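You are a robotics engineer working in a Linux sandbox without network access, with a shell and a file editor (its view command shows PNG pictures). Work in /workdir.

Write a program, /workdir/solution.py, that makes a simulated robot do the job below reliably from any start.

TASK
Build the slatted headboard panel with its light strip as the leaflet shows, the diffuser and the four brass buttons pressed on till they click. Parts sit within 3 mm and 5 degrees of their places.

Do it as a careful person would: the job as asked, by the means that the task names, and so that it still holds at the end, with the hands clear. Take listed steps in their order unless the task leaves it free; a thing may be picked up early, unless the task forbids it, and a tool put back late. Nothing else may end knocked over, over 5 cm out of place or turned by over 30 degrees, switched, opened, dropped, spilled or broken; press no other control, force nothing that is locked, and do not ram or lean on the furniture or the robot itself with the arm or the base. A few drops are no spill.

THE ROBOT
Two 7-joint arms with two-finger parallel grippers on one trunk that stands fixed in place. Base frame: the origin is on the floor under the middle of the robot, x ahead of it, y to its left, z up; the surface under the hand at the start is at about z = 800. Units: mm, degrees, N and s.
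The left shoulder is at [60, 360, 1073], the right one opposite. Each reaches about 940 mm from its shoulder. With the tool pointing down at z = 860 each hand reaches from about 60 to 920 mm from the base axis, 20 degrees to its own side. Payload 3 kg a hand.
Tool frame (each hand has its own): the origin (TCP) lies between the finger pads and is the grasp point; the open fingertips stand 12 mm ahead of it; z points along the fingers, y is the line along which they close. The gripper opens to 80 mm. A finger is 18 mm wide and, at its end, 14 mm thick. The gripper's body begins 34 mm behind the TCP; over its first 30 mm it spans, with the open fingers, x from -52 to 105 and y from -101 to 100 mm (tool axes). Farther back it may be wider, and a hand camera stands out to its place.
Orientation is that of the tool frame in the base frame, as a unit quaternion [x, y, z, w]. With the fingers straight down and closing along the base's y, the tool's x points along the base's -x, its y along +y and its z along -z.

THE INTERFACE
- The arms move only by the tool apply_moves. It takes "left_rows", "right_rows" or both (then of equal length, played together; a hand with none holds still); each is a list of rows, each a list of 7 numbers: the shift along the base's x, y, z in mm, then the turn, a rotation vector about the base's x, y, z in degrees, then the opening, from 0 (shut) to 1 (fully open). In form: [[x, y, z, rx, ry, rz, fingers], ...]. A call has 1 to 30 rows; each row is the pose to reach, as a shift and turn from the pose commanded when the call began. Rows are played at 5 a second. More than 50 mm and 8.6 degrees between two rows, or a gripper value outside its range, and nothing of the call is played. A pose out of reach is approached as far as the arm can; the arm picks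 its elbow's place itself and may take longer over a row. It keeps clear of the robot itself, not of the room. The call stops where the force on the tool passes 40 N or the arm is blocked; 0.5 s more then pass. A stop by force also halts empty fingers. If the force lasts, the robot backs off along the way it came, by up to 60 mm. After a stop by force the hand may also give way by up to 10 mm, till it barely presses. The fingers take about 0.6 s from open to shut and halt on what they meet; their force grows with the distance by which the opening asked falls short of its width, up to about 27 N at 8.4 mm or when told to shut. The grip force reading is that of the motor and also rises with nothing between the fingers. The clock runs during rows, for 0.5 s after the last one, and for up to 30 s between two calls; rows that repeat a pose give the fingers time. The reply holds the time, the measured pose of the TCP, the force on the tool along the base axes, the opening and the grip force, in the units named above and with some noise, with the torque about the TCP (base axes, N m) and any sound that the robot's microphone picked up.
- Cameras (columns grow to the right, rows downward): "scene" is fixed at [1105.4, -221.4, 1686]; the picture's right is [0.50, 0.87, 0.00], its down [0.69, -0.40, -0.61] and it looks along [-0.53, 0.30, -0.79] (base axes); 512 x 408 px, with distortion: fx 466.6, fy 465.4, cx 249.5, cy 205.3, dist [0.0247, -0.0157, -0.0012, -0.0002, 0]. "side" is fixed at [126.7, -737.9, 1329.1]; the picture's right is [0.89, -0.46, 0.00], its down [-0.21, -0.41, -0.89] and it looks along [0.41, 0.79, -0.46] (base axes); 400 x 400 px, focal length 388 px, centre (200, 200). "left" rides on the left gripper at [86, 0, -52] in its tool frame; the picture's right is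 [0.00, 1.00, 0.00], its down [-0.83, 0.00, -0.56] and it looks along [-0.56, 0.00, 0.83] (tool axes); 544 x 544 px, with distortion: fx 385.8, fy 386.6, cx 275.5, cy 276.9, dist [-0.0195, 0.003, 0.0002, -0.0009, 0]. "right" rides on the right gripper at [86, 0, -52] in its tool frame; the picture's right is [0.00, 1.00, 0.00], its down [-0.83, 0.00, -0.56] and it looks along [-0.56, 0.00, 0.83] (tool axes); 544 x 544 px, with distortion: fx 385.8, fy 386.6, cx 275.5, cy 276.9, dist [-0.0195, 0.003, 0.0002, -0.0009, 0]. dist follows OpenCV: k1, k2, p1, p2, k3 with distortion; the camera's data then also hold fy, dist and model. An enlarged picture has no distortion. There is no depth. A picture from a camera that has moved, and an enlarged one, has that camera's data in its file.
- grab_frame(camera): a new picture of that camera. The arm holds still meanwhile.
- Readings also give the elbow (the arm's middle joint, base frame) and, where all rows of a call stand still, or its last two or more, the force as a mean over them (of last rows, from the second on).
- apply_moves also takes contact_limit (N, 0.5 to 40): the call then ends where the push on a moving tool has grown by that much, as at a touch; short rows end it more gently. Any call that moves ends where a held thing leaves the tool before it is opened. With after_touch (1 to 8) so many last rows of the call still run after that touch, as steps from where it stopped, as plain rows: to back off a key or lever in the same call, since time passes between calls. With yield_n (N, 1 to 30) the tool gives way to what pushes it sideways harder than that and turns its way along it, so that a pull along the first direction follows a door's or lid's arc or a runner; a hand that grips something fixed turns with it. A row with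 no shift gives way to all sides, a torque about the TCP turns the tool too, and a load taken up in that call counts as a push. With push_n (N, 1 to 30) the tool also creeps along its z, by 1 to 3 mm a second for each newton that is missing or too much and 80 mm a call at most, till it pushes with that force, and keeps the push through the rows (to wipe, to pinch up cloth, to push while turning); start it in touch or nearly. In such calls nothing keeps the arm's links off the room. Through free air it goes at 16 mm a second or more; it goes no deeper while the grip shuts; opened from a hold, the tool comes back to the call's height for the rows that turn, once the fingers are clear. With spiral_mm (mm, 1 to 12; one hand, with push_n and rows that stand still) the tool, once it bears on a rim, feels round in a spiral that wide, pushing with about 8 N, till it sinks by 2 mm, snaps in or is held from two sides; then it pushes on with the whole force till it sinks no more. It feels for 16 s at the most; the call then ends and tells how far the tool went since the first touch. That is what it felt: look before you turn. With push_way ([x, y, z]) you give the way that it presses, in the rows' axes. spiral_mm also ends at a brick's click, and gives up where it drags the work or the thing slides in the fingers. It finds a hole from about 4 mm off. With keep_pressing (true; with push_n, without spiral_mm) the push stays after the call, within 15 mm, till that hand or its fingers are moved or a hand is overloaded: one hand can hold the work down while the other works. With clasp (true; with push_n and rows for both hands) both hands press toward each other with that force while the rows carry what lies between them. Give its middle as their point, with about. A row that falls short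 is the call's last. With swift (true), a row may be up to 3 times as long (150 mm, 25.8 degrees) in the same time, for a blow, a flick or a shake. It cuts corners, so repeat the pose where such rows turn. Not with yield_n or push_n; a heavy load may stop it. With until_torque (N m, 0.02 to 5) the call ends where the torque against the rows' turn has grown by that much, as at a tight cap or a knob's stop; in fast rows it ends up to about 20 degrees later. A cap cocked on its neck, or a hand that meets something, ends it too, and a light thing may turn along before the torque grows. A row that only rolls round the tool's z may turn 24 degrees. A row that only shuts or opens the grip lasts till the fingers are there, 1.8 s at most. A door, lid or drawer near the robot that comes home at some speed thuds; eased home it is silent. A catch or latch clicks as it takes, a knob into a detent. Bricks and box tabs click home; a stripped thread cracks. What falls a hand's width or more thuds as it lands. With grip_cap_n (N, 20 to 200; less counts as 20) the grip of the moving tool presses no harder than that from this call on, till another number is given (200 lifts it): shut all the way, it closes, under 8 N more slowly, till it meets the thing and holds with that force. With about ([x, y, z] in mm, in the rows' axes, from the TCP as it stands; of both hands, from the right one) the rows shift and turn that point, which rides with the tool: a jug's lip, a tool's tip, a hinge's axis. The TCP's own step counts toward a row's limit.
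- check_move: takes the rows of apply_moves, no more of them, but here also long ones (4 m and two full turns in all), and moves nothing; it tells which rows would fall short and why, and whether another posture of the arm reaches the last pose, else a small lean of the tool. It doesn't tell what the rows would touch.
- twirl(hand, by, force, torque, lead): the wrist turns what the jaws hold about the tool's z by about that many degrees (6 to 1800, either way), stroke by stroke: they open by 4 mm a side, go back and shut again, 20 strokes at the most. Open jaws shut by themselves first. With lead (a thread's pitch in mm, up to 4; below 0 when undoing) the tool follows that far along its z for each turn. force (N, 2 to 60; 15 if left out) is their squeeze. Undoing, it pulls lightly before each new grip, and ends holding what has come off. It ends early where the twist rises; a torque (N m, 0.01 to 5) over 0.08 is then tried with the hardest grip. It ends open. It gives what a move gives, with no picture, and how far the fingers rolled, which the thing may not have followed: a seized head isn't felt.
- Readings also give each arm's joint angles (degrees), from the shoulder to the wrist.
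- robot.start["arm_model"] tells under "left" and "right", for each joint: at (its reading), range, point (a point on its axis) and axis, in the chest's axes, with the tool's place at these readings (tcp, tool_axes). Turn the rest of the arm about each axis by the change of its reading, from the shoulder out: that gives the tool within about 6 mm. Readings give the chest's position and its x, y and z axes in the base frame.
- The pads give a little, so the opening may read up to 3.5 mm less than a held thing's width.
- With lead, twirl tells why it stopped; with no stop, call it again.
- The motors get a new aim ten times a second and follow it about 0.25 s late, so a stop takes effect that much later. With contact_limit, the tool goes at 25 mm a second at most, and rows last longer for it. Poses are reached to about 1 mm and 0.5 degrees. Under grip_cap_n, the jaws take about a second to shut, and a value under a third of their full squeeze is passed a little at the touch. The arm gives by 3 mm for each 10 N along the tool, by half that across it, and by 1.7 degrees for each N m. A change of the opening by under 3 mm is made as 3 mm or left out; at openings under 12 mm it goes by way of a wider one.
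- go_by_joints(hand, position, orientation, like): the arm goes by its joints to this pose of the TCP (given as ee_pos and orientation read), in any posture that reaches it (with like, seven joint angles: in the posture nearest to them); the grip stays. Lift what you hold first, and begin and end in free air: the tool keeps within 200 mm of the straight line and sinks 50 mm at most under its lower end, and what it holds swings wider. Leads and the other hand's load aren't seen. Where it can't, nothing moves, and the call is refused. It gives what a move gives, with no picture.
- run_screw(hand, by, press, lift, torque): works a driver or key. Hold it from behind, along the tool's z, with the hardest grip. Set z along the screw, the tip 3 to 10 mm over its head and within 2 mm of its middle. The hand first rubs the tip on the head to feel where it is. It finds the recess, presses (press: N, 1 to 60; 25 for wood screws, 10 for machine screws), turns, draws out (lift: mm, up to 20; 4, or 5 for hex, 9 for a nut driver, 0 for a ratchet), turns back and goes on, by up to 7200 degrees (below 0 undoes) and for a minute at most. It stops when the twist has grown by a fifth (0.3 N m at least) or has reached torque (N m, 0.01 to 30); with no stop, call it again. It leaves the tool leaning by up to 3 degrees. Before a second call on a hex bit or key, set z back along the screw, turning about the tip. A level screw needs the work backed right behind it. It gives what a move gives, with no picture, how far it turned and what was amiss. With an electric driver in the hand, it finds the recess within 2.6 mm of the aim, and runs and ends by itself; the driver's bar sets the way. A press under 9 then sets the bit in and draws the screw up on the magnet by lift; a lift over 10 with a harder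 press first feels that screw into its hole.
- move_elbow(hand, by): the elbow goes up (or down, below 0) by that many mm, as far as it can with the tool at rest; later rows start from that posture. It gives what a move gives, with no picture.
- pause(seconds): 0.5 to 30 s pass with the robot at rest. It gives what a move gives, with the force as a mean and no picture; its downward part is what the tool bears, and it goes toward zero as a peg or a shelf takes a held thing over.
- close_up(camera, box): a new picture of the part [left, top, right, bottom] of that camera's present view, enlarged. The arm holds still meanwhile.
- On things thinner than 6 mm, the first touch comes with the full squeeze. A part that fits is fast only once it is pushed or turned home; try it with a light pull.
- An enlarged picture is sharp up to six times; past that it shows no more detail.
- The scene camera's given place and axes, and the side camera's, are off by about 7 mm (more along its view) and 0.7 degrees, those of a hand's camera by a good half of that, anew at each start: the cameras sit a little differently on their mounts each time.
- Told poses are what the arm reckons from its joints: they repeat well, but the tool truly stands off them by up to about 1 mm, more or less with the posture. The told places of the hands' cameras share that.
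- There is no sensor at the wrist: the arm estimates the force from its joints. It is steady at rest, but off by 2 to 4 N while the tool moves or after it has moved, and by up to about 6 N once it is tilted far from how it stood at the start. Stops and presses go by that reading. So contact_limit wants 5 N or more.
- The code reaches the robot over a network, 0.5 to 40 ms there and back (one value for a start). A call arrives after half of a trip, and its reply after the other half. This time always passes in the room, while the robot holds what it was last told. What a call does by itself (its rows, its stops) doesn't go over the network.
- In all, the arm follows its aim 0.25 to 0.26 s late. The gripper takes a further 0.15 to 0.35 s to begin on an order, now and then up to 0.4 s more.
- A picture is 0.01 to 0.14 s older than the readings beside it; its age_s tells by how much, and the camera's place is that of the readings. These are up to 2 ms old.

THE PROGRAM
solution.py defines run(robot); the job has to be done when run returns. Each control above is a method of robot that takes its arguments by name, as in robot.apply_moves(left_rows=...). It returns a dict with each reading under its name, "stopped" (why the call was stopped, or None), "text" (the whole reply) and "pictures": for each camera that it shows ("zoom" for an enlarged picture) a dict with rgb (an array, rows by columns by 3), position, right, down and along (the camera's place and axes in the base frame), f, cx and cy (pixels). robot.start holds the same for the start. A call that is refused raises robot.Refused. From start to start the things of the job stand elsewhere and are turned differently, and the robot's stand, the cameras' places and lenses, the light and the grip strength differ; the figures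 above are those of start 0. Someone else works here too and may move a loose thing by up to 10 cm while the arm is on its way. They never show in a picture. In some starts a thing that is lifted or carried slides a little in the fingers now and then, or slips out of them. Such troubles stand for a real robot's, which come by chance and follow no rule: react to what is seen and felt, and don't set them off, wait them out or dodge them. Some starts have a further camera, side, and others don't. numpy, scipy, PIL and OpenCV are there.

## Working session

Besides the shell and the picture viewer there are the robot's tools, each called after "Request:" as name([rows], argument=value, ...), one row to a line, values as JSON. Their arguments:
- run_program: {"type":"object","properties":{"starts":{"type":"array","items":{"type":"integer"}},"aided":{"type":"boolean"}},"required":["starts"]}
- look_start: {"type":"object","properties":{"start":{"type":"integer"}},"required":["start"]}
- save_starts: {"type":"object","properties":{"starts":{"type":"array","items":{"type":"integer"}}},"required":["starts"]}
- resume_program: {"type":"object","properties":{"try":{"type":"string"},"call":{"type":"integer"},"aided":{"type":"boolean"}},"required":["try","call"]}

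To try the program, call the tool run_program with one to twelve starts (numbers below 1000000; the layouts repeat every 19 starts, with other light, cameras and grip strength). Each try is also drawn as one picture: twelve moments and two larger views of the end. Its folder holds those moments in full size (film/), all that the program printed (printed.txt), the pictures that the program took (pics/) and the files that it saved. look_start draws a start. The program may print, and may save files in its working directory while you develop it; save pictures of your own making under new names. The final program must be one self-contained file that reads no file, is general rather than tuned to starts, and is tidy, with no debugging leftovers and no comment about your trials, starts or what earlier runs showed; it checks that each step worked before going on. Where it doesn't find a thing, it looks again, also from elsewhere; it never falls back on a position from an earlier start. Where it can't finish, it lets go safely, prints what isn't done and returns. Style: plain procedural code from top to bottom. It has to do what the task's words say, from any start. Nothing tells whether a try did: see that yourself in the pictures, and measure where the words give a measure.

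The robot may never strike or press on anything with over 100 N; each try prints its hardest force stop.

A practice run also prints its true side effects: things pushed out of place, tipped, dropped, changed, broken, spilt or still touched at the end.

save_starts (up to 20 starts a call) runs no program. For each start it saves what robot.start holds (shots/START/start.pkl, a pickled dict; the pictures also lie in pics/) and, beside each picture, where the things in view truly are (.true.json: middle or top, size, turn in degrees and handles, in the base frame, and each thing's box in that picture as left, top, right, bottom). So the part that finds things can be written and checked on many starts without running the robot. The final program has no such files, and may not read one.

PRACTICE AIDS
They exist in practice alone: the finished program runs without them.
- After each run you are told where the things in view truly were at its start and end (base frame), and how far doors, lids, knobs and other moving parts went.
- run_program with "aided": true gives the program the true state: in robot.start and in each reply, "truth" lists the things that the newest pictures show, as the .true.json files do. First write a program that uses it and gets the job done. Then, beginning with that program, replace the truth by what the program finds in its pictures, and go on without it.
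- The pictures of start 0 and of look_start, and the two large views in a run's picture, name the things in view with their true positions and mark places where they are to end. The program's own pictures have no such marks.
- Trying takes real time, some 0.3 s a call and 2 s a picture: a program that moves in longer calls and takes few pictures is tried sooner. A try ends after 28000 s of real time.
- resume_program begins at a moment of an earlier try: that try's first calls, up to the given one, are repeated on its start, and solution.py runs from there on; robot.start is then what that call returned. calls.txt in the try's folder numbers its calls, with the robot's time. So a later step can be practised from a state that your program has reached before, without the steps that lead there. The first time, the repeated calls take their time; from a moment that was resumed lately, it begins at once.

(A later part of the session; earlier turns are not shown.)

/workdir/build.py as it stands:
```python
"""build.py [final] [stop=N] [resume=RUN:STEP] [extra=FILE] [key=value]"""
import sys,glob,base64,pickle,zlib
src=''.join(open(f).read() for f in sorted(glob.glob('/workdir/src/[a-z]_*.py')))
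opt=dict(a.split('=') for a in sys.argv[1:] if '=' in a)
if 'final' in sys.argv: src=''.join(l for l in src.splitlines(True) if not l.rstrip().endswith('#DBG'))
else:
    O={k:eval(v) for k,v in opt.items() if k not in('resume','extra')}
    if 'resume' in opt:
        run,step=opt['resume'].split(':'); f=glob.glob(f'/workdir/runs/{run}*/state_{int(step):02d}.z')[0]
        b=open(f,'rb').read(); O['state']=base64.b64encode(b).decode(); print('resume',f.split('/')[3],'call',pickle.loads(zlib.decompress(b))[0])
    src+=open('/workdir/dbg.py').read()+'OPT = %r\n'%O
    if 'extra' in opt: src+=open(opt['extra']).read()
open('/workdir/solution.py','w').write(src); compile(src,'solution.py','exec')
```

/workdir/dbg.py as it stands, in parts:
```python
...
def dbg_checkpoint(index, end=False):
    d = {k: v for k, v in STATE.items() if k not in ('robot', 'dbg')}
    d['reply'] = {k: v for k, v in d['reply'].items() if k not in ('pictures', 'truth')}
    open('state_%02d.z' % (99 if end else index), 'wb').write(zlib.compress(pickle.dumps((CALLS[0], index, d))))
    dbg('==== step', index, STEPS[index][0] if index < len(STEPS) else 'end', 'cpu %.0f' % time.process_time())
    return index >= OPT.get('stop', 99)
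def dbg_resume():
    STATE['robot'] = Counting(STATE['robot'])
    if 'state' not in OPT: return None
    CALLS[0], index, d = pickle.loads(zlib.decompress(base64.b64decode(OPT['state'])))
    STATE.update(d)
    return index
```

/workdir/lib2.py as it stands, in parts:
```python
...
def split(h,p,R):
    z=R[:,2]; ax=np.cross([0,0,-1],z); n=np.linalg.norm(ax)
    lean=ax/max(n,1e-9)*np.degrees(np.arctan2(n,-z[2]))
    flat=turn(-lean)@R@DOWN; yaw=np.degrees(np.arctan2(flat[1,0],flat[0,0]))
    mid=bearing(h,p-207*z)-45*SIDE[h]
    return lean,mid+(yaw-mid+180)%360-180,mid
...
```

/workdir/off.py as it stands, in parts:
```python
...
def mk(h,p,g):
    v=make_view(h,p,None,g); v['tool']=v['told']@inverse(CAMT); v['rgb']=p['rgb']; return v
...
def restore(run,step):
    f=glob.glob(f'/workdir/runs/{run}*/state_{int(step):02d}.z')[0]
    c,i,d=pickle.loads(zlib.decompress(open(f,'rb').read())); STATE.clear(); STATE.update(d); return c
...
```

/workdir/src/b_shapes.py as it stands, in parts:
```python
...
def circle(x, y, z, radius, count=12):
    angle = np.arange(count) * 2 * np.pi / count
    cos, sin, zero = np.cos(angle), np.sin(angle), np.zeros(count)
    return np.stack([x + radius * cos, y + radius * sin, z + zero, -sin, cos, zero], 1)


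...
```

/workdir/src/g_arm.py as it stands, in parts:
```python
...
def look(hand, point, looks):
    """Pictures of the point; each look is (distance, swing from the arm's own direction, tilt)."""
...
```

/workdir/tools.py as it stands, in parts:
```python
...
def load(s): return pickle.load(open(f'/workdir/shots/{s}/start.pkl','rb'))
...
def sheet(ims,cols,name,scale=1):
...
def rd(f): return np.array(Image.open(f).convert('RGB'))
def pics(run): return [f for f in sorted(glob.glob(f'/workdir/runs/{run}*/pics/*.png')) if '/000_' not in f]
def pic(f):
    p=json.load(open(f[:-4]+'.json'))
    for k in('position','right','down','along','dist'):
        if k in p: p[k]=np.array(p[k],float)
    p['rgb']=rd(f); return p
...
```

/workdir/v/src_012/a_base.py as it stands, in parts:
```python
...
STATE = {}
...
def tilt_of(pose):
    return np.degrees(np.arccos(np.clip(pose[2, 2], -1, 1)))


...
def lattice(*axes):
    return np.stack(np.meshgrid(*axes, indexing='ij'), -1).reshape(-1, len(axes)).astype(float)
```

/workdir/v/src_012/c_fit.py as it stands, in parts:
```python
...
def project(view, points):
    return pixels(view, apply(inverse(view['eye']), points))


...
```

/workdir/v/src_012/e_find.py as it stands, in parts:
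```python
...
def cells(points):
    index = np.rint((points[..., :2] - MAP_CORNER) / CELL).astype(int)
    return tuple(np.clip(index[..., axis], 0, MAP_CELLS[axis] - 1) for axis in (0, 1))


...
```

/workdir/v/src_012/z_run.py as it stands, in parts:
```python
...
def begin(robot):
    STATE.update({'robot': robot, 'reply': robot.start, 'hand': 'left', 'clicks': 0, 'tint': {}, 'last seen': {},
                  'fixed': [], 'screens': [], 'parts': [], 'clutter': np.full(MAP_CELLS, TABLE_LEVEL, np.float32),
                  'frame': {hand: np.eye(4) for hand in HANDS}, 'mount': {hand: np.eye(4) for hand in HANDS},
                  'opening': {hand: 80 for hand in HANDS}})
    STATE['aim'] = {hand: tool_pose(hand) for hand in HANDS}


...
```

View /workdir/runs/013_start20/film.png

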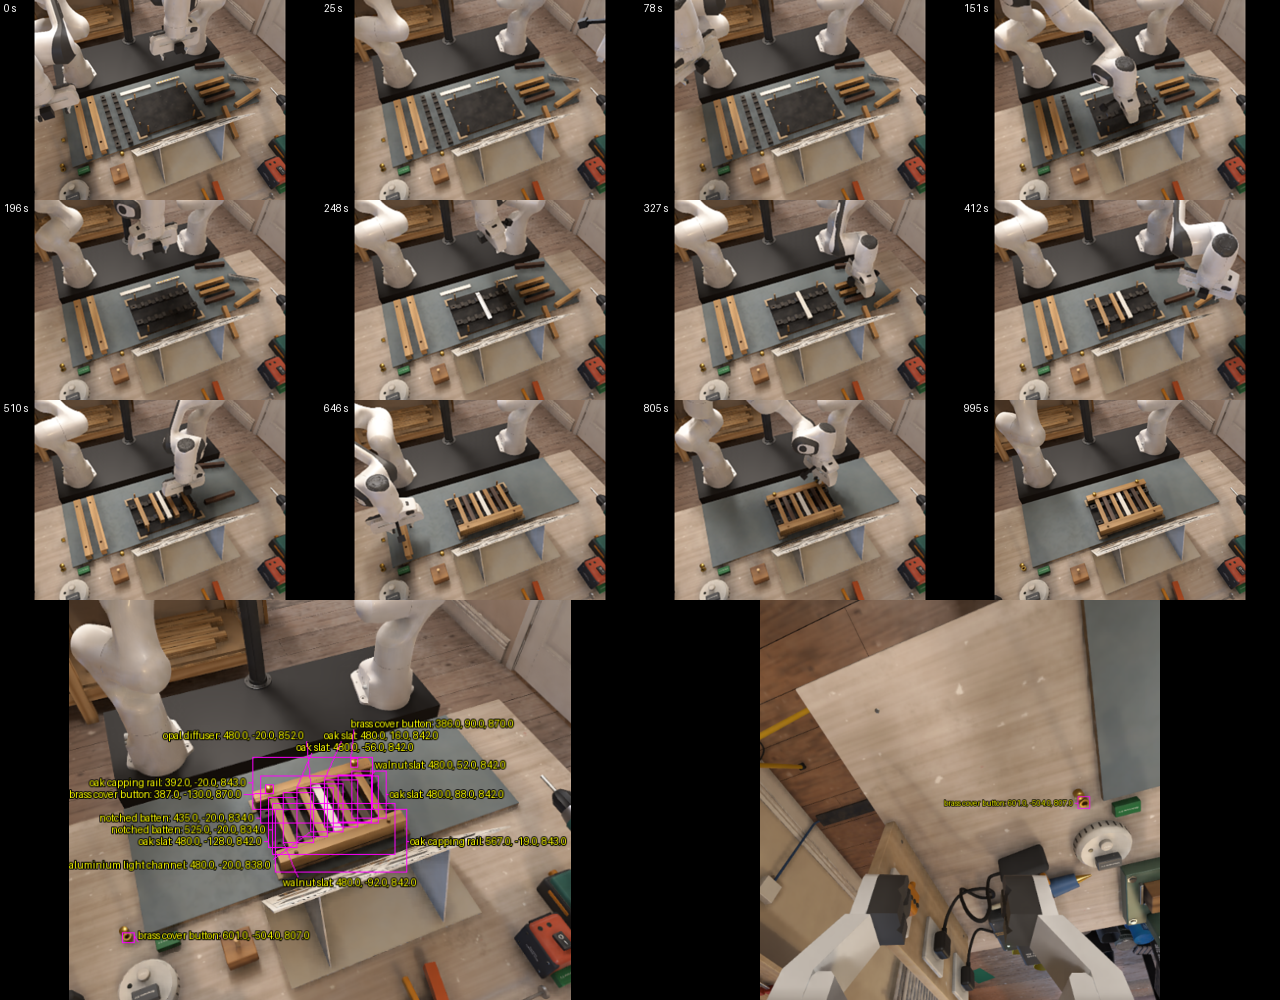

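```bash
cd /workdir; ls runs/013_start20 | grep -v -E "view_|hover_|check_|state_"; ls runs/013_start20/film; ls runs/013_start20/pics | tail -30 | tr '\n' ' '; sed -n '383,396p' runs/013_start20/calls.txt | cut -c1-200; grep -E "^(38[3-9]|39[0-6]) " runs/013_start20/joints.txt; grep "\] scan" runs/013_start20/log.txt | cut -c1-400
```

```text
calls.txt
film
film.png
joints.txt
log.txt
pics
printed.txt
solution.py
00_0s.png
01_25s.png
02_78s.png
03_151s.png
04_196s.png
05_248s.png
06_327s.png
07_412s.png
08_510s.png
09_646s.png
10_805s.png
11_995s.png
554_right.json 554_right.png 556_right.json 556_right.png 558_right.json 558_right.png 563_right.json 563_right.png 565_right.json 565_right.png 567_right.json 567_right.png 572_right.json 572_right.png 575_right.json 575_right.png 577_right.json 577_right.png 582_right.json 582_right.png 584_right.json 584_right.png 586_right.json 586_right.png 591_right.json 591_right.png 593_right.json 593_right.png 595_right.json 595_right.png 383 687.6 s apply_moves
384 687.6 s grab_frame
385 689.0 s apply_moves
386 690.5 s apply_moves
387 691.9 s apply_moves
388 692.6 s apply_moves
389 694.1 s apply_moves
390 695.1 s apply_moves
391 696.7 s apply_moves
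392 697.5 s go_by_joints
393 703.9 s apply_moves
394 703.9 s grab_frame
395 705.3 s apply_moves
396 709.5 s go_by_joints
383 right -70 61 67 130 -143 24 -97 141 -249 39
385 right -69 64 66 129 -146 25 -97 140 -249 21
386 right -68 66 64 128 -149 26 -96 141 -249 1
387 right -68 66 64 128 -149 26 -96 141 -249 3
388 right -68 66 64 128 -148 26 -96 142 -249 5
389 right -68 66 64 128 -148 26 -96 141 -248 5
390 right -70 60 68 130 -142 24 -96 141 -248 44
391 right -98 47 92 154 -135 22 -93 20 -248 129
393 right -54 25 73 108 -30 79 -15 134 -258 227
395 right -95 27 114 130 -30 76 -9 20 -259 227
[23] scan oak(-56,274|0.91) oak(99,395|0.76) oak(181,246|0.75) oak(-5,274|0.74) cha(-24,455|0.74) wal(45,274|0.76) wal(-169,338|0.62)
[38] scan oak(-56,274|0.91) oak(99,395|0.76) oak(181,246|0.75) oak(-5,274|0.74) cha(-24,455|0.74) wal(45,274|0.76) wal(-169,338|0.62) rai(-28,-370|0.95) rai(-28,-309|0.89) bat(-28,-199|0.87) bat(-28,-252|0.85) str(135,-64|0.46) but(-11,-469|0.78) but(122,-485|0.79) but(105,-488|0.86) but(147,-248|0.81)
[42] scan oak(-56,274|0.91) oak(99,395|0.76) oak(181,246|0.75) oak(-5,274|0.74) cha(-24,455|0.74) wal(45,274|0.76) wal(-169,338|0.62) rai(-28,-370|0.95) rai(-28,-309|0.89) bat(-28,-199|0.87) bat(-28,-252|0.85) but(-11,-469|0.78) but(122,-485|0.79) but(105,-488|0.86) but(147,-248|0.81) dif(-158,-87|0.98) str(-158,88|0.96)
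[118] scan oak(-56,274|0.91) oak(99,395|0.76) oak(181,246|0.75) oak(-5,274|0.74) wal(45,274|0.76) wal(-169,338|0.62) rai(-28,-370|0.95) rai(-28,-309|0.89) but(-11,-469|0.78) but(122,-485|0.79) but(105,-488|0.86) but(147,-248|0.81) dif(-158,-87|0.98) str(-130,180|0.94)
[178] scan oak(-56,274|0.91) oak(99,395|0.76) oak(181,246|0.75) wal(45,274|0.76) wal(-169,338|0.62) rai(-28,-370|0.95) rai(-28,-309|0.89) but(-11,-469|0.78) but(122,-485|0.79) but(105,-488|0.86) but(147,-248|0.81) oak(-5,275|0.81)
[241] scan oak(99,395|0.76) wal(45,274|0.76) wal(-169,338|0.62) rai(-28,-370|0.95) rai(-28,-309|0.89) but(-11,-469|0.78) but(122,-485|0.79) but(105,-488|0.86) but(147,-248|0.81) oak(70,134|0.91)
[398] scan but(-11,-469|0.78) but(122,-485|0.79) but(105,-488|0.86) but(144,-247|0.78)
```

```bash
cd /workdir; sed -n '/^36[0-9] /,/^412 /p' runs/013_start20/joints.txt; python - <<'E'
import pickle,numpy as np
s=pickle.load(open('shots/0/start.pkl','rb'))
import pprint
np.set_printoptions(precision=3,suppress=True)
pprint.pprint(s['arm_model']['right'],width=200)
E
```

```text
361 right 84 -48 -92 145 -64 56 -141 11 -371 64
363 right 86 -48 -96 145 -66 54 -140 11 -371 46
364 right 89 -49 -100 144 -69 52 -138 11 -372 26
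365 right 89 -49 -100 144 -69 52 -138 11 -372 26
366 right 82 -48 -91 145 -63 56 -141 11 -372 71
367 right 76 -49 -80 144 -56 63 -144 11 -372 130
369 right 38 -4 4 147 0 37 -48 -89 -40 108
371 right 38 -1 4 147 -0 34 -48 -88 -41 88
372 right 38 5 4 148 -1 28 -46 -88 -41 47
373 right 38 5 4 148 -1 28 -46 -88 -40 47
374 right 38 -1 4 147 -0 34 -47 -88 -40 87
375 right 36 -22 3 140 2 62 -47 -93 -70 258
377 right 29 -23 21 140 9 63 39 -156 -7 258
379 right 6 15 4 128 -11 31 44 140 -246 79
381 right -12 16 19 128 -1 30 -37 142 -254 79
383 right -70 61 67 130 -143 24 -97 141 -249 39
385 right -69 64 66 129 -146 25 -97 140 -249 21
386 right -68 66 64 128 -149 26 -96 141 -249 1
387 right -68 66 64 128 -149 26 -96 141 -249 3
388 right -68 66 64 128 -148 26 -96 142 -249 5
389 right -68 66 64 128 -148 26 -96 141 -248 5
390 right -70 60 68 130 -142 24 -96 141 -248 44
391 right -98 47 92 154 -135 22 -93 20 -248 129
393 right -54 25 73 108 -30 79 -15 134 -258 227
395 right -95 27 114 130 -30 76 -9 20 -259 227
397 right 13 9 -5 108 8 73 30 132 -240 227
399 right 17 14 -7 128 -6 31 41 137 -244 82
401 right -0 15 9 128 5 31 -41 139 -253 82
403 right -4 21 12 130 -22 19 -148 143 -248 36
405 right -3 23 11 130 -24 16 -146 142 -247 18
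406 right -0 26 8 130 -24 14 -145 143 -247 -2
407 right -0 26 8 130 -24 14 -145 143 -247 -2
408 right -4 20 12 131 -20 19 -149 142 -247 43
409 right 19 -6 18 150 -9 44 -39 -93 -110 91
411 right 19 -1 20 148 -17 46 -32 -92 -108 71
412 right 19 -1 20 147 -17 47 -32 -93 -108 72
{'at': [6.74, 4.35, 4.9, 111.42, -0.4, 64.24, 11.83],
 'axis': [[0.0, 0.0, 1.0], [-0.1173, 0.9931, 0.0], [0.0754, 0.0089, 0.9971], [-0.2015, 0.9795, 0.0065], [0.8816, 0.1842, -0.4345], [-0.2044, 0.9789, 0.0003], [0.0001, 0.0003, -1.0]],
 'point': [[60.0, -360.0, 0.0], [60.0, -360.0, 0.0], [83.8, -357.2, 315.1], [164.4, -340.6, 308.9], [538.1, -263.1, 216.3], [538.1, -263.1, 216.3], [624.3, -245.1, 109.3]],
 'range': [[-164.0, 164.0], [-99.0, 99.0], [-164.0, 164.0], [6.0, 174.0], [-164.0, 164.0], [-33.0, 179.0], [-209.0, 119.0]],
 'slides': [False, False, False, False, False, False, False],
 'tcp': [624.3, -245.0, 9.3],
 'tool_axes': [[-1.0, 0.0006, -0.0001], [0.0006, 1.0, 0.0003], [0.0001, 0.0003, -1.0]]}
```

```bash
cd /workdir; export OMP_NUM_THREADS=1; python - <<'E'
from tools import *
P=pics('013_start20')
import re
calls=[l.split() for l in open('runs/013_start20/calls.txt') if 'grab_frame' in l]
m={int(c[0]):f for c,f in zip(calls,P)}
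print(len(calls),len(P))
ks=[k for k in m if 30<k<40 or 378<k<470]
print(ks)
sel=[36,38,380,382,384,394,398,400,422,464,466,468]
sel=[min(m,key=lambda k:abs(k-s)) for s in sel]
ims=[]
for k in sel:
    im=rd(m[k]).copy(); cv2.putText(im,str(k),(5,30),0,1,(255,255,0),2); ims.append(im)
sheet(ims,4,'v/a.png',0.75)
E
```

```text
165 165
[32, 34, 36, 38, 380, 382, 384, 394, 398, 400, 402, 404, 410, 418, 420, 422, 424, 426, 437, 441, 443, 449, 460, 462, 464, 466, 468]
```

View /workdir/v/a.png

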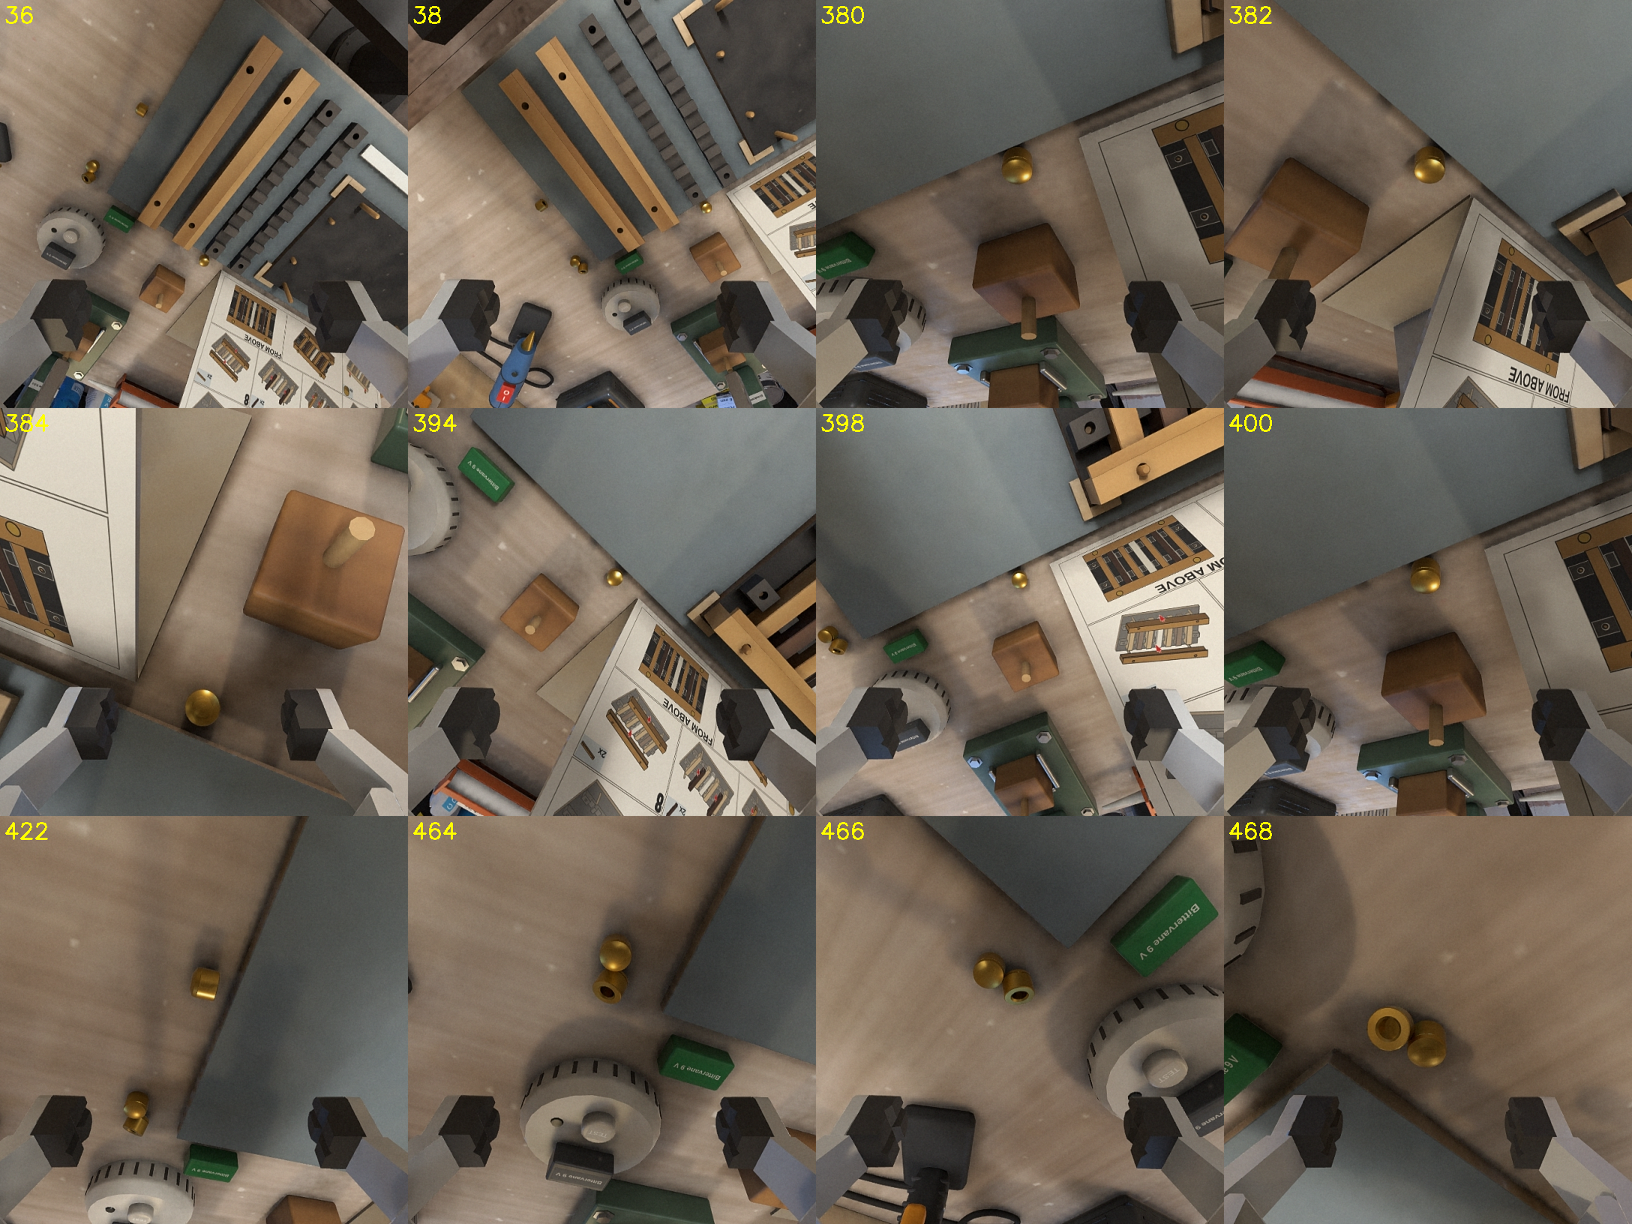

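```bash
cd /workdir; export OMP_NUM_THREADS=1; cat >> off.py <<'E'
def callpics(run):
    d=glob.glob(f'/workdir/runs/{run}*')[0]
    calls=[l.split() for l in open(d+'/calls.txt') if 'grab_frame' in l]
    return {int(c[0]):f for c,f in zip(calls,pics(run))}
def cview(run,call,gap=80):
    f=callpics(run)[call]; v=mk(f[:-4].split('_')[-1],pic(f),gap); v['call']=call; return v
def ray(v,px):
    d=np.array([*((np.array(px)-v['centre'])/v['focal']),1]); return v['eye'][:3,3],v['eye'][:3,:3]@d
E
python - <<'E'
from off import *
c=restore('013_start20',99)
m=callpics('013_start20')
sel=[k for k in m if k in(26,28,30,32,34,36,38) or 463<k<500]
print(sel)
ims=[]
for k in sel[:20]:
    im=rd(m[k]).copy(); cv2.putText(im,str(k),(5,30),0,1,(255,255,0),2); ims.append(im)
sheet(ims,5,'v/a.png',0.6)
E
```

```text
[26, 28, 30, 32, 34, 36, 38, 464, 466, 468, 473, 475, 477, 482, 484, 486, 491, 493, 495]
```

View /workdir/v/a.png

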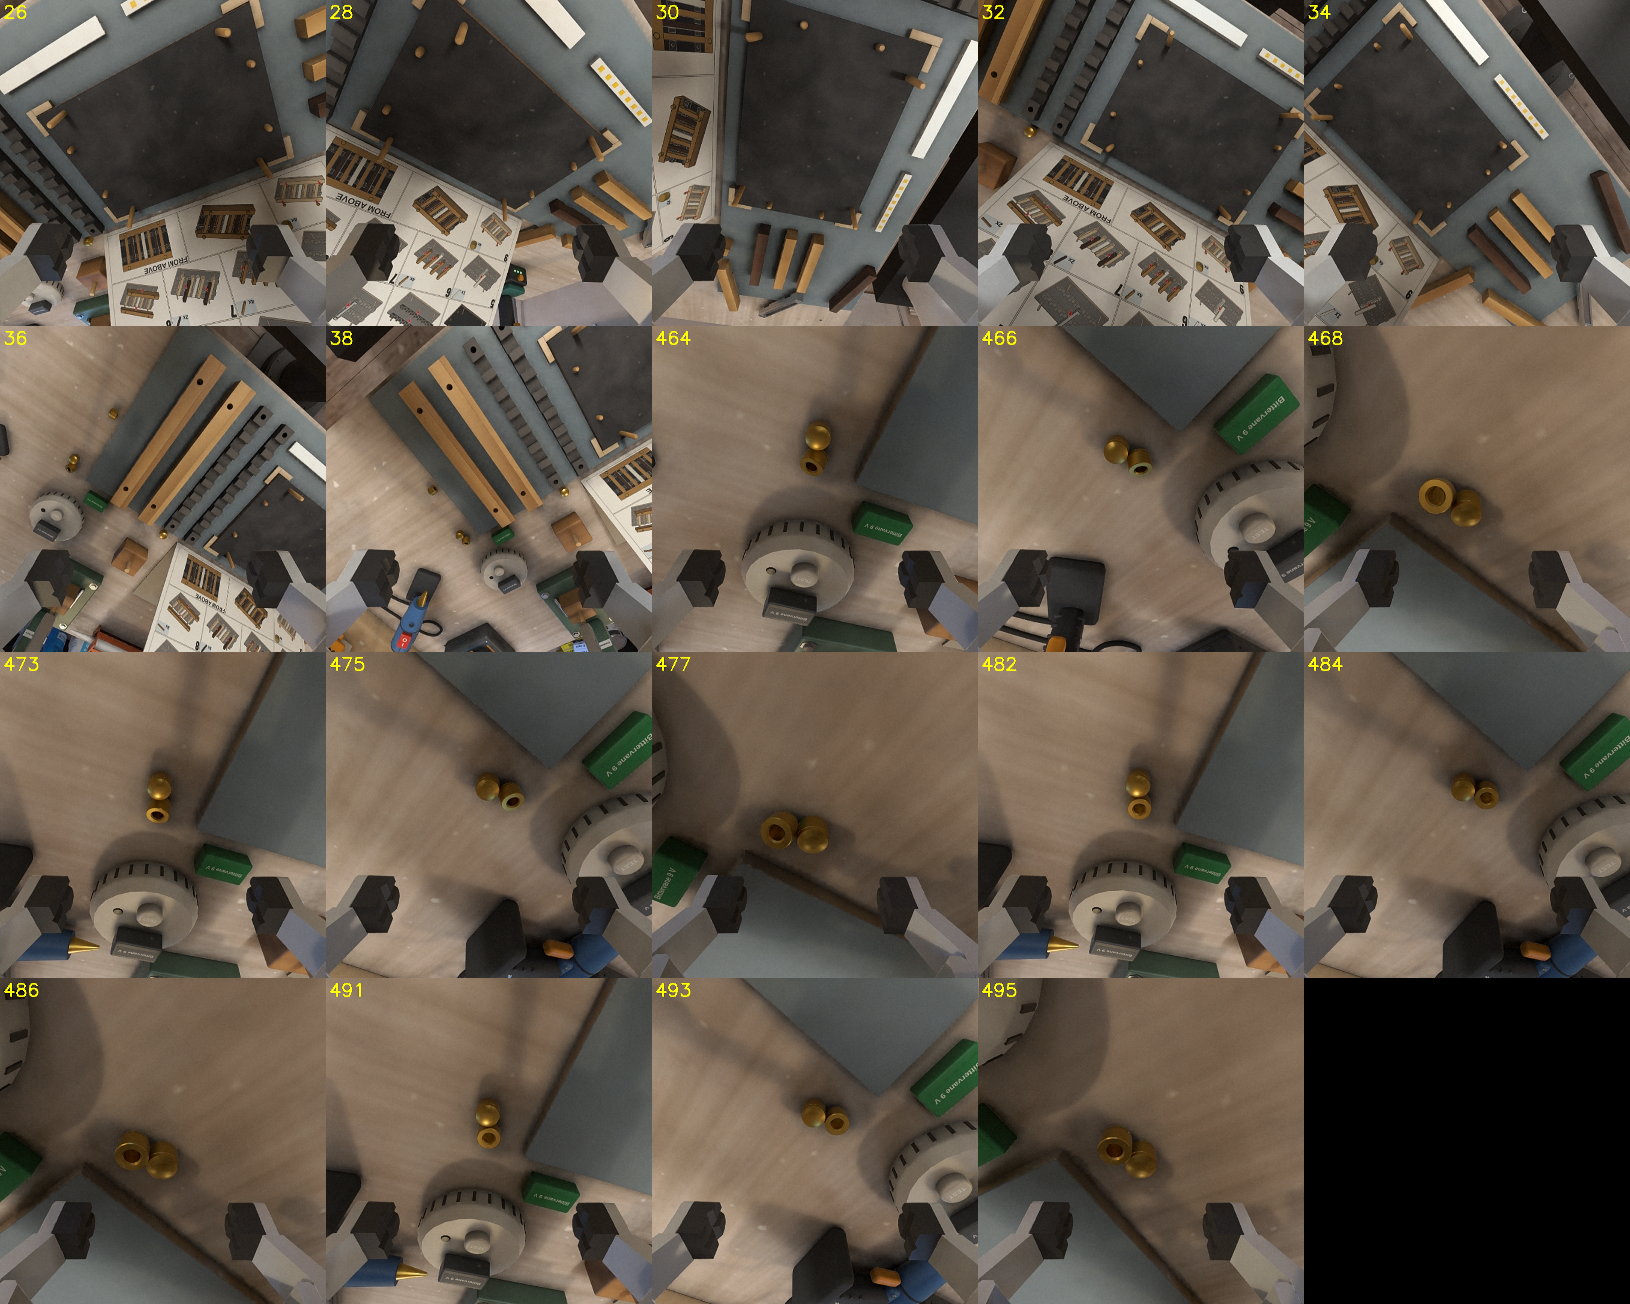

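```bash
cd /workdir; export OMP_NUM_THREADS=1; python - <<'E'
from off import *
for st in (15,99):
    c=restore('013_start20',st)
    for p in STATE['parts']:
        if not p['placed']: print(st,p['kind'],p['pose'][:3,3],tilt_of(p['pose']),p['clarity'])
m=callpics('013_start20')
for k in (36,38,466):
    Image.fromarray(cv2.resize(rd(m[k]),None,fx=1.5,fy=1.5)).save(f'v/g{k}.png')
sheet([rd(f'v/g{k}.png') for k in (38,466)],2,'v/a.png')
E
sed -n '/^46[3-9] /p;/^47[0-4] /p' runs/013_start20/joints.txt
```

```text
15 button [ 122.94 -485.05  -15.67] 136.85823893357338 0.7888450324653259
15 button [ 105.44 -488.93  -17.39] 51.74869309069806 0.8572294459614939
99 button [ 103.51 -489.36  -15.47] 1.0282973684471965 0.8607422082435967
463 right 7 19 -21 121 8 43 -40 132 -482 82
465 right 14 20 -30 121 16 44 23 129 -492 82
467 right -15 20 -0 128 -0 32 -155 105 -489 31
469 right -16 22 -0 128 -0 30 -155 104 -489 13
470 right -16 23 0 128 0 29 -156 105 -489 6
471 right -16 18 1 128 0 34 -156 104 -489 47
472 right 0 16 -16 125 5 42 -38 113 -486 81
474 right 10 17 -26 125 13 42 25 110 -496 82
```

View /workdir/v/a.png

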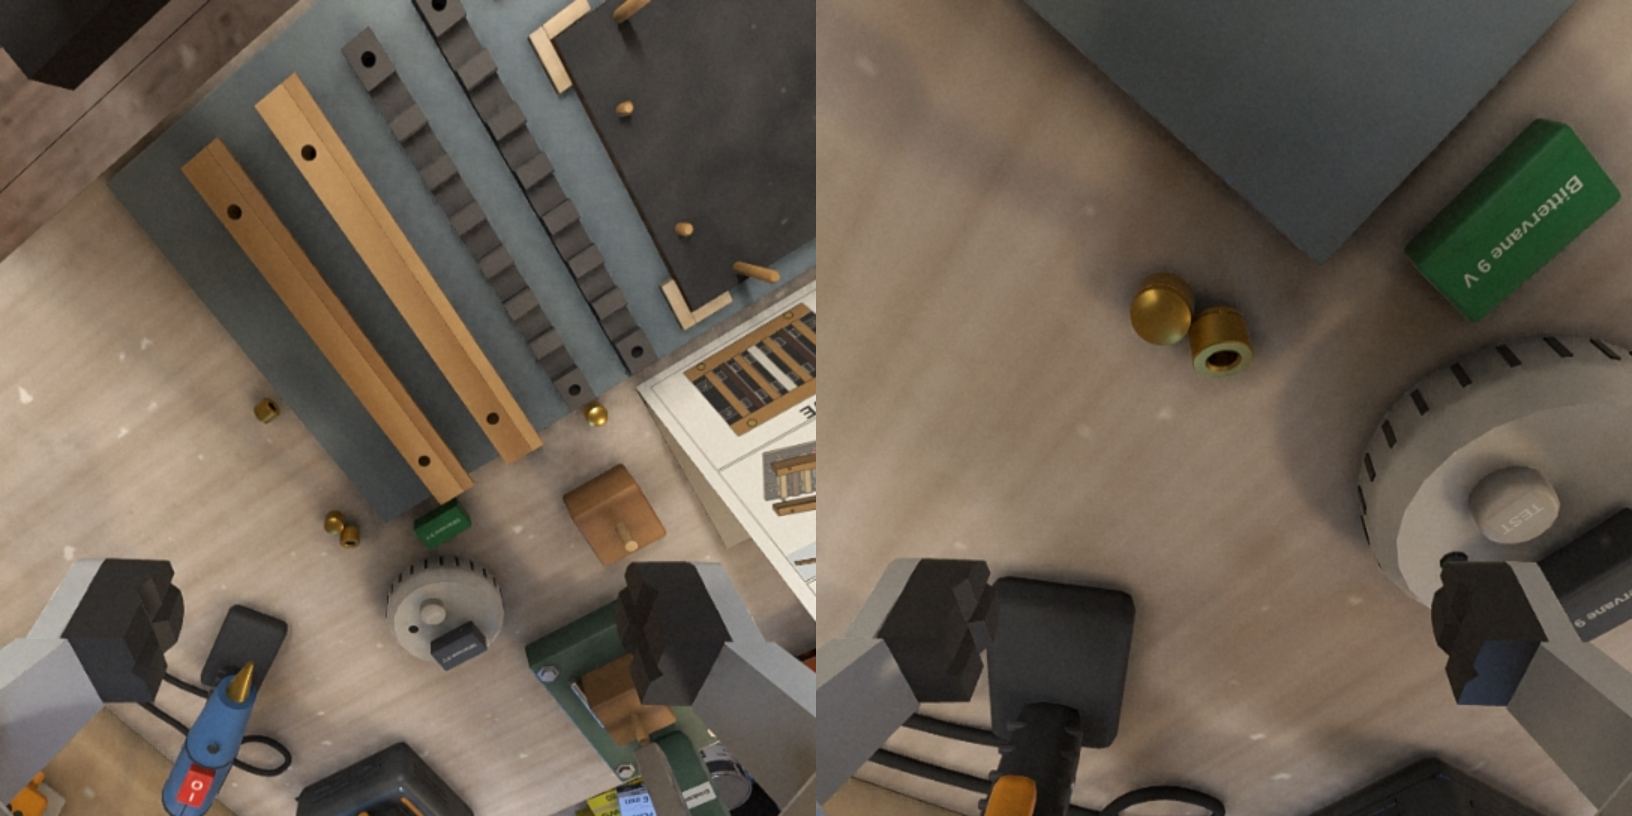

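```bash
cd /workdir; export OMP_NUM_THREADS=1; python - <<'E'
from off import *
ims=[]
for s in (41,45,20,19,23,37):
    r=f'013_start{s}'; restore(r,99); m=callpics(r)
    ks=[k for k in m if 34<k<40][:2]
    for k in ks:
        v=cview(r,k); im=v['rgb'].copy()
        for x in (100,200,300):
            for y in (-500,-600,-700):
                a=project(v,np.array([[x,y,-24.]]))[0]; cv2.circle(im,(int(a[0]),int(a[1])),2,(255,0,0),-1); cv2.putText(im,f'{x//100},{y//100}',(int(a[0]),int(a[1])),0,0.4,(255,255,0),1)
        cv2.putText(im,f'{s}:{k}',(5,30),0,1,(255,255,0),2); ims.append(im); print(s,k,v['eye'][:3,3])
sheet(ims,4,'v/a.png',0.8)
E
```

```text
41 36 [ -61.1  -443.46  415.57]
41 38 [-111.21 -307.25  415.62]
45 36 [ -95.7  -413.31  426.65]
45 38 [ -95.83 -266.96  426.79]
20 36 [ -90.29 -406.82  425.06]
20 38 [ -87.75 -267.95  425.06]
19 36 [ -67.94 -439.52  417.85]
19 38 [-111.27 -300.17  416.87]
23 36 [ -75.03 -431.63  418.94]
23 38 [-105.67 -291.8   418.34]
37 36 [ -87.17 -425.18  427.55]
37 38 [-102.29 -278.55  427.36]
```

View /workdir/v/a.png

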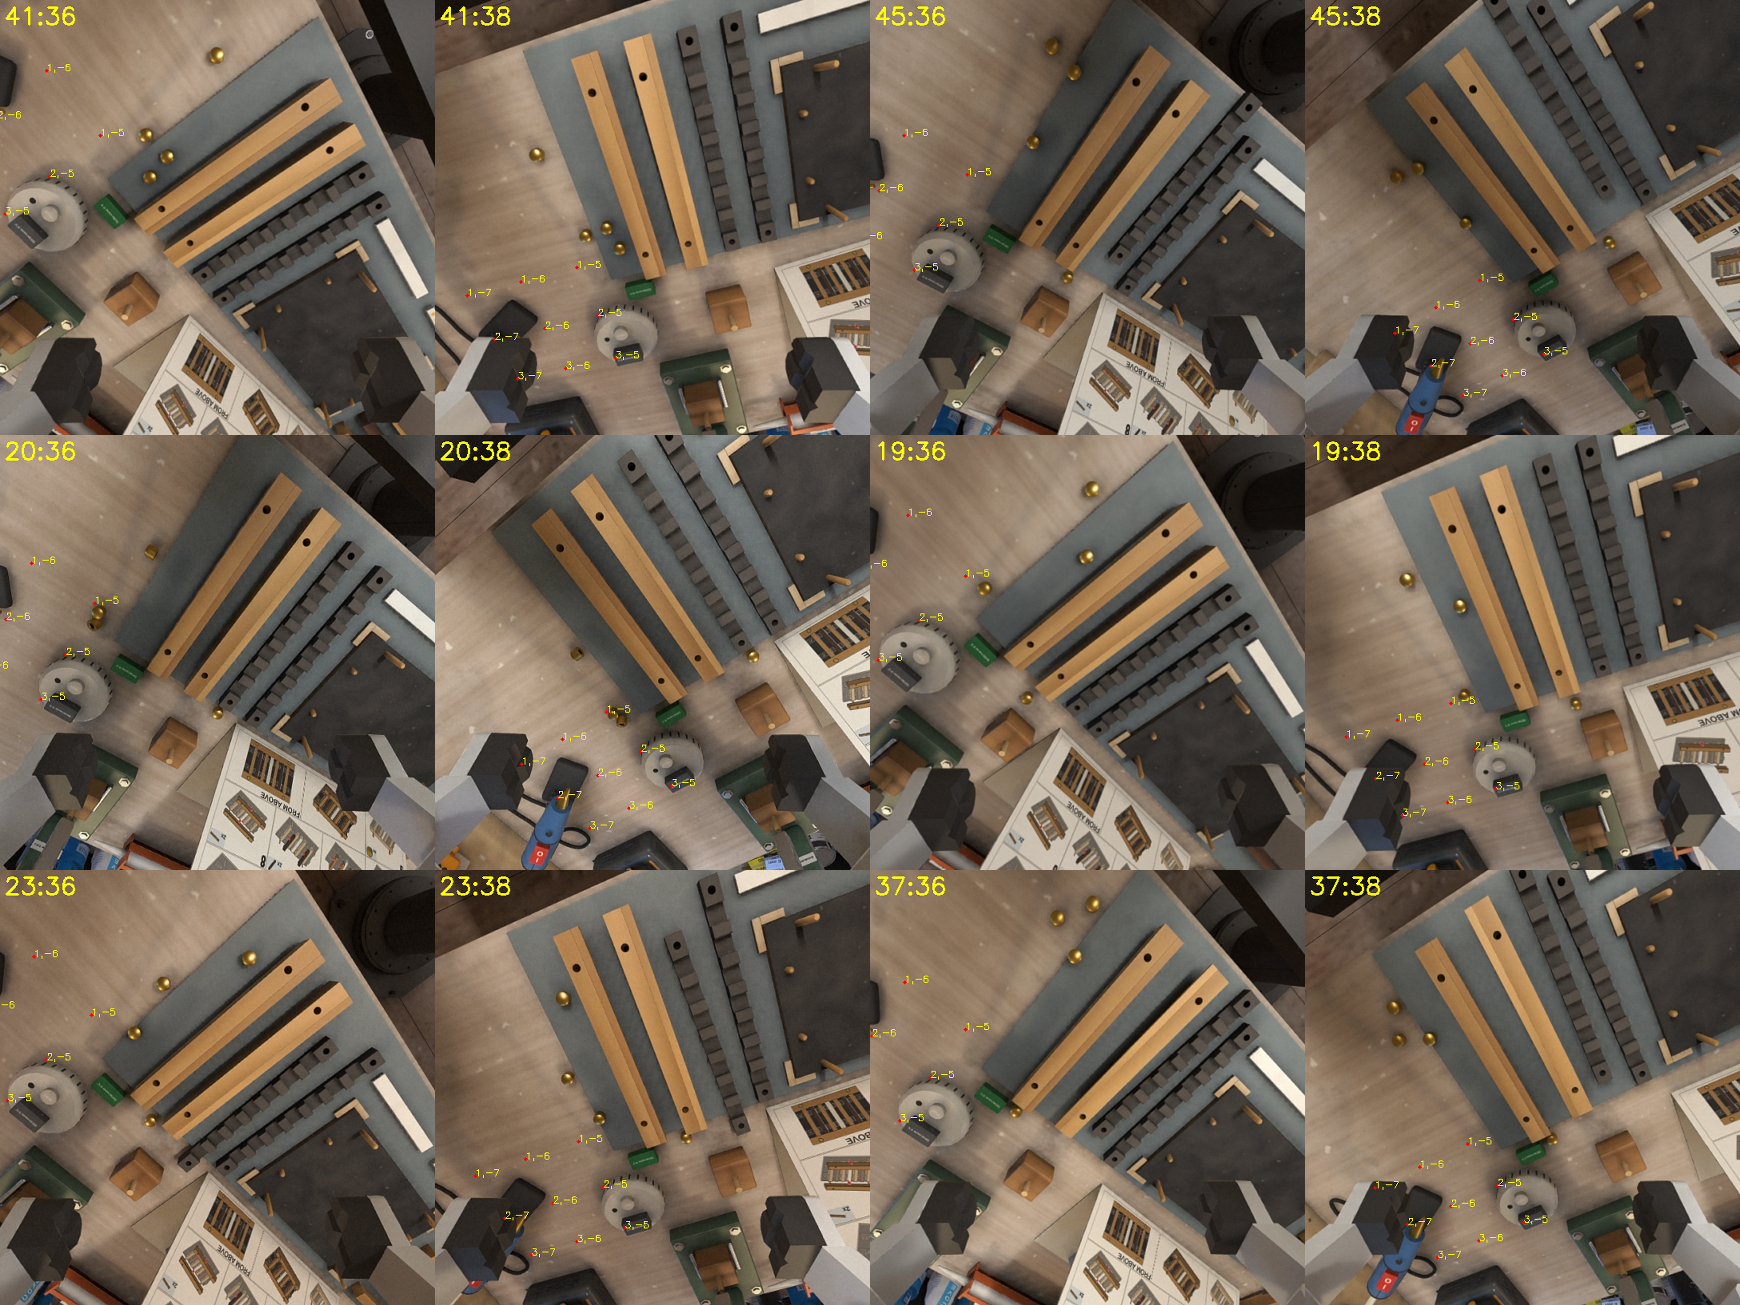

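```bash
cd /workdir; cat x_drill.py; cat > x_gun.py <<'E'

def run(robot):
    begin(robot); dbg_resume()
    STATE['clutter'][cells(lattice(np.arange(70,330,1.5),np.arange(-760,-520,1.5),[0]))]=200
    look('right',(130,-590,110),[(300,-50,30),(300,0,50),(300,50,40),(320,0,5),(300,90,40)])
    dbg_checkpoint(0,True)
E
python build.py resume=013_start20:0 extra=x_gun.py
```

```text
def run(robot):
    begin(robot); dbg_resume()
    for hand in HANDS:
        move(hand, [raised(STATE['aim'][hand], 1200)])
    view = find_panel()
    STATE['fixed'] = [make_thing('panel', np.eye(4)), make_thing('jig', np.eye(4))]
    STATE['clutter'][int((170 - MAP_CORNER[0]) / CELL):] = 250
    find_leaflet([view])
    out = {}
    calibrate_hand('left')
    out['left'] = look('left', (250, 380, 180), [(300, -35, 30), (300, 35, 30)])
    calibrate_hand('right')
    out['right'] = look('right', (290, -400, 80), [(420, -35, 30), (420, 35, 30)])
    for V in out.values():
        for v in V: v['image'] = v['image'].astype(np.float16)
    pickle.dump((out, STATE['frame'], STATE['leaflet']), open('drill.pkl', 'wb'))
resume 013_start20 call 42
```

Request:
resume_program(try="013_start20", call=42)

```text
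start 20: the program ran to its end; ended at 122 s after 10 calls; force stops 0; side effects: none; picture: runs/014_start20/film.png
truly, at the start (base frame, mm): notched batten middle [452.0, -220.0, 822.0], turned 0.0 degrees; oak capping rail middle [452.0, -330.0, 831.0], turned 0.0 degrees; notched batten middle [452.0, -273.0, 822.0], turned 0.0 degrees; oak capping rail middle [452.0, -392.0, 831.0], turned 0.0 degrees; walnut slat middle [312.0, 319.0, 825.0], turned -15.0 degrees; oak slat middle [580.0, 376.0, 825.0], turned -167.0 degrees; oak slat middle [424.0, 255.0, 825.0], turned 0.0 degrees; oak slat middle [475.0, 255.0, 825.0], turned 0.0 degrees; walnut slat middle [526.0, 255.0, 825.0], turned 0.0 degrees; oak slat middle [662.0, 228.0, 820.0], turned 80.0 degrees; aluminium light channel middle [457.0, 435.0, 820.0], turned -27.0 degrees; light strip middle [322.0, 68.0, 817.0], turned 0.0 degrees; opal diffuser middle [322.0, -108.0, 816.0], turned 0.0 degrees; brass cover button middle [604.0, -505.0, 809.0], turned -152.0 degrees; brass cover button middle [625.0, -268.0, 807.0], turned -131.0 degrees; brass cover button middle [468.0, -489.0, 809.0], turned -176.0 degrees
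truly, at the end (base frame, mm): notched batten middle [452.0, -220.0, 822.0], turned 0.0 degrees; oak capping rail middle [452.0, -330.0, 831.0], turned 0.0 degrees; notched batten middle [452.0, -273.0, 822.0], turned 0.0 degrees; oak capping rail middle [452.0, -392.0, 831.0], turned 0.0 degrees; walnut slat middle [312.0, 319.0, 825.0], turned -15.0 degrees; oak slat middle [580.0, 376.0, 825.0], turned -167.0 degrees; oak slat middle [424.0, 255.0, 825.0], turned 0.0 degrees; oak slat middle [475.0, 255.0, 825.0], turned 0.0 degrees; walnut slat middle [526.0, 255.0, 825.0], turned 0.0 degrees; oak slat middle [662.0, 228.0, 820.0], turned 80.0 degrees; aluminium light channel middle [457.0, 435.0, 820.0], turned -27.0 degrees; light strip middle [322.0, 68.0, 817.0], turned 0.0 degrees; opal diffuser middle [322.0, -108.0, 816.0], turned 0.0 degrees; brass cover button middle [604.0, -505.0, 809.0], turned -152.0 degrees; brass cover button middle [625.0, -268.0, 807.0], turned -131.0 degrees; brass cover button middle [468.0, -489.0, 809.0], turned -176.0 degrees
```

```bash
cd /workdir; export OMP_NUM_THREADS=1; ls runs/014_start20/pics | tail -12 | tr '\n' ' '; python - <<'E'
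from off import *
restore('014_start20',99)
P=pics('014_start20')[-5:]
ims=[]
for f in P:
    v=mk('right',pic(f),80); print(v['eye'][:3,3]); im=v['rgb'].copy()
    for a in range(0,544,50):
        cv2.putText(im,str(a),(a,10),0,0.35,(255,255,0),1); cv2.putText(im,str(a),(0,a),0,0.35,(255,255,0),1)
    ims.append(im)
sheet(ims,3,'v/a.png',1)
E
```

```text
052_right.json 052_right.png 055_right.json 055_right.png 057_right.json 057_right.png 059_right.json 059_right.png 062_right.json 062_right.png 064_right.json 064_right.png [  48.6  -762.47  345.96]
[ -44.1  -669.61  344.55]
[ -78.28 -491.84  308.35]
[  58.37 -554.3   423.32]
[  92.23 -446.06  375.12]
```

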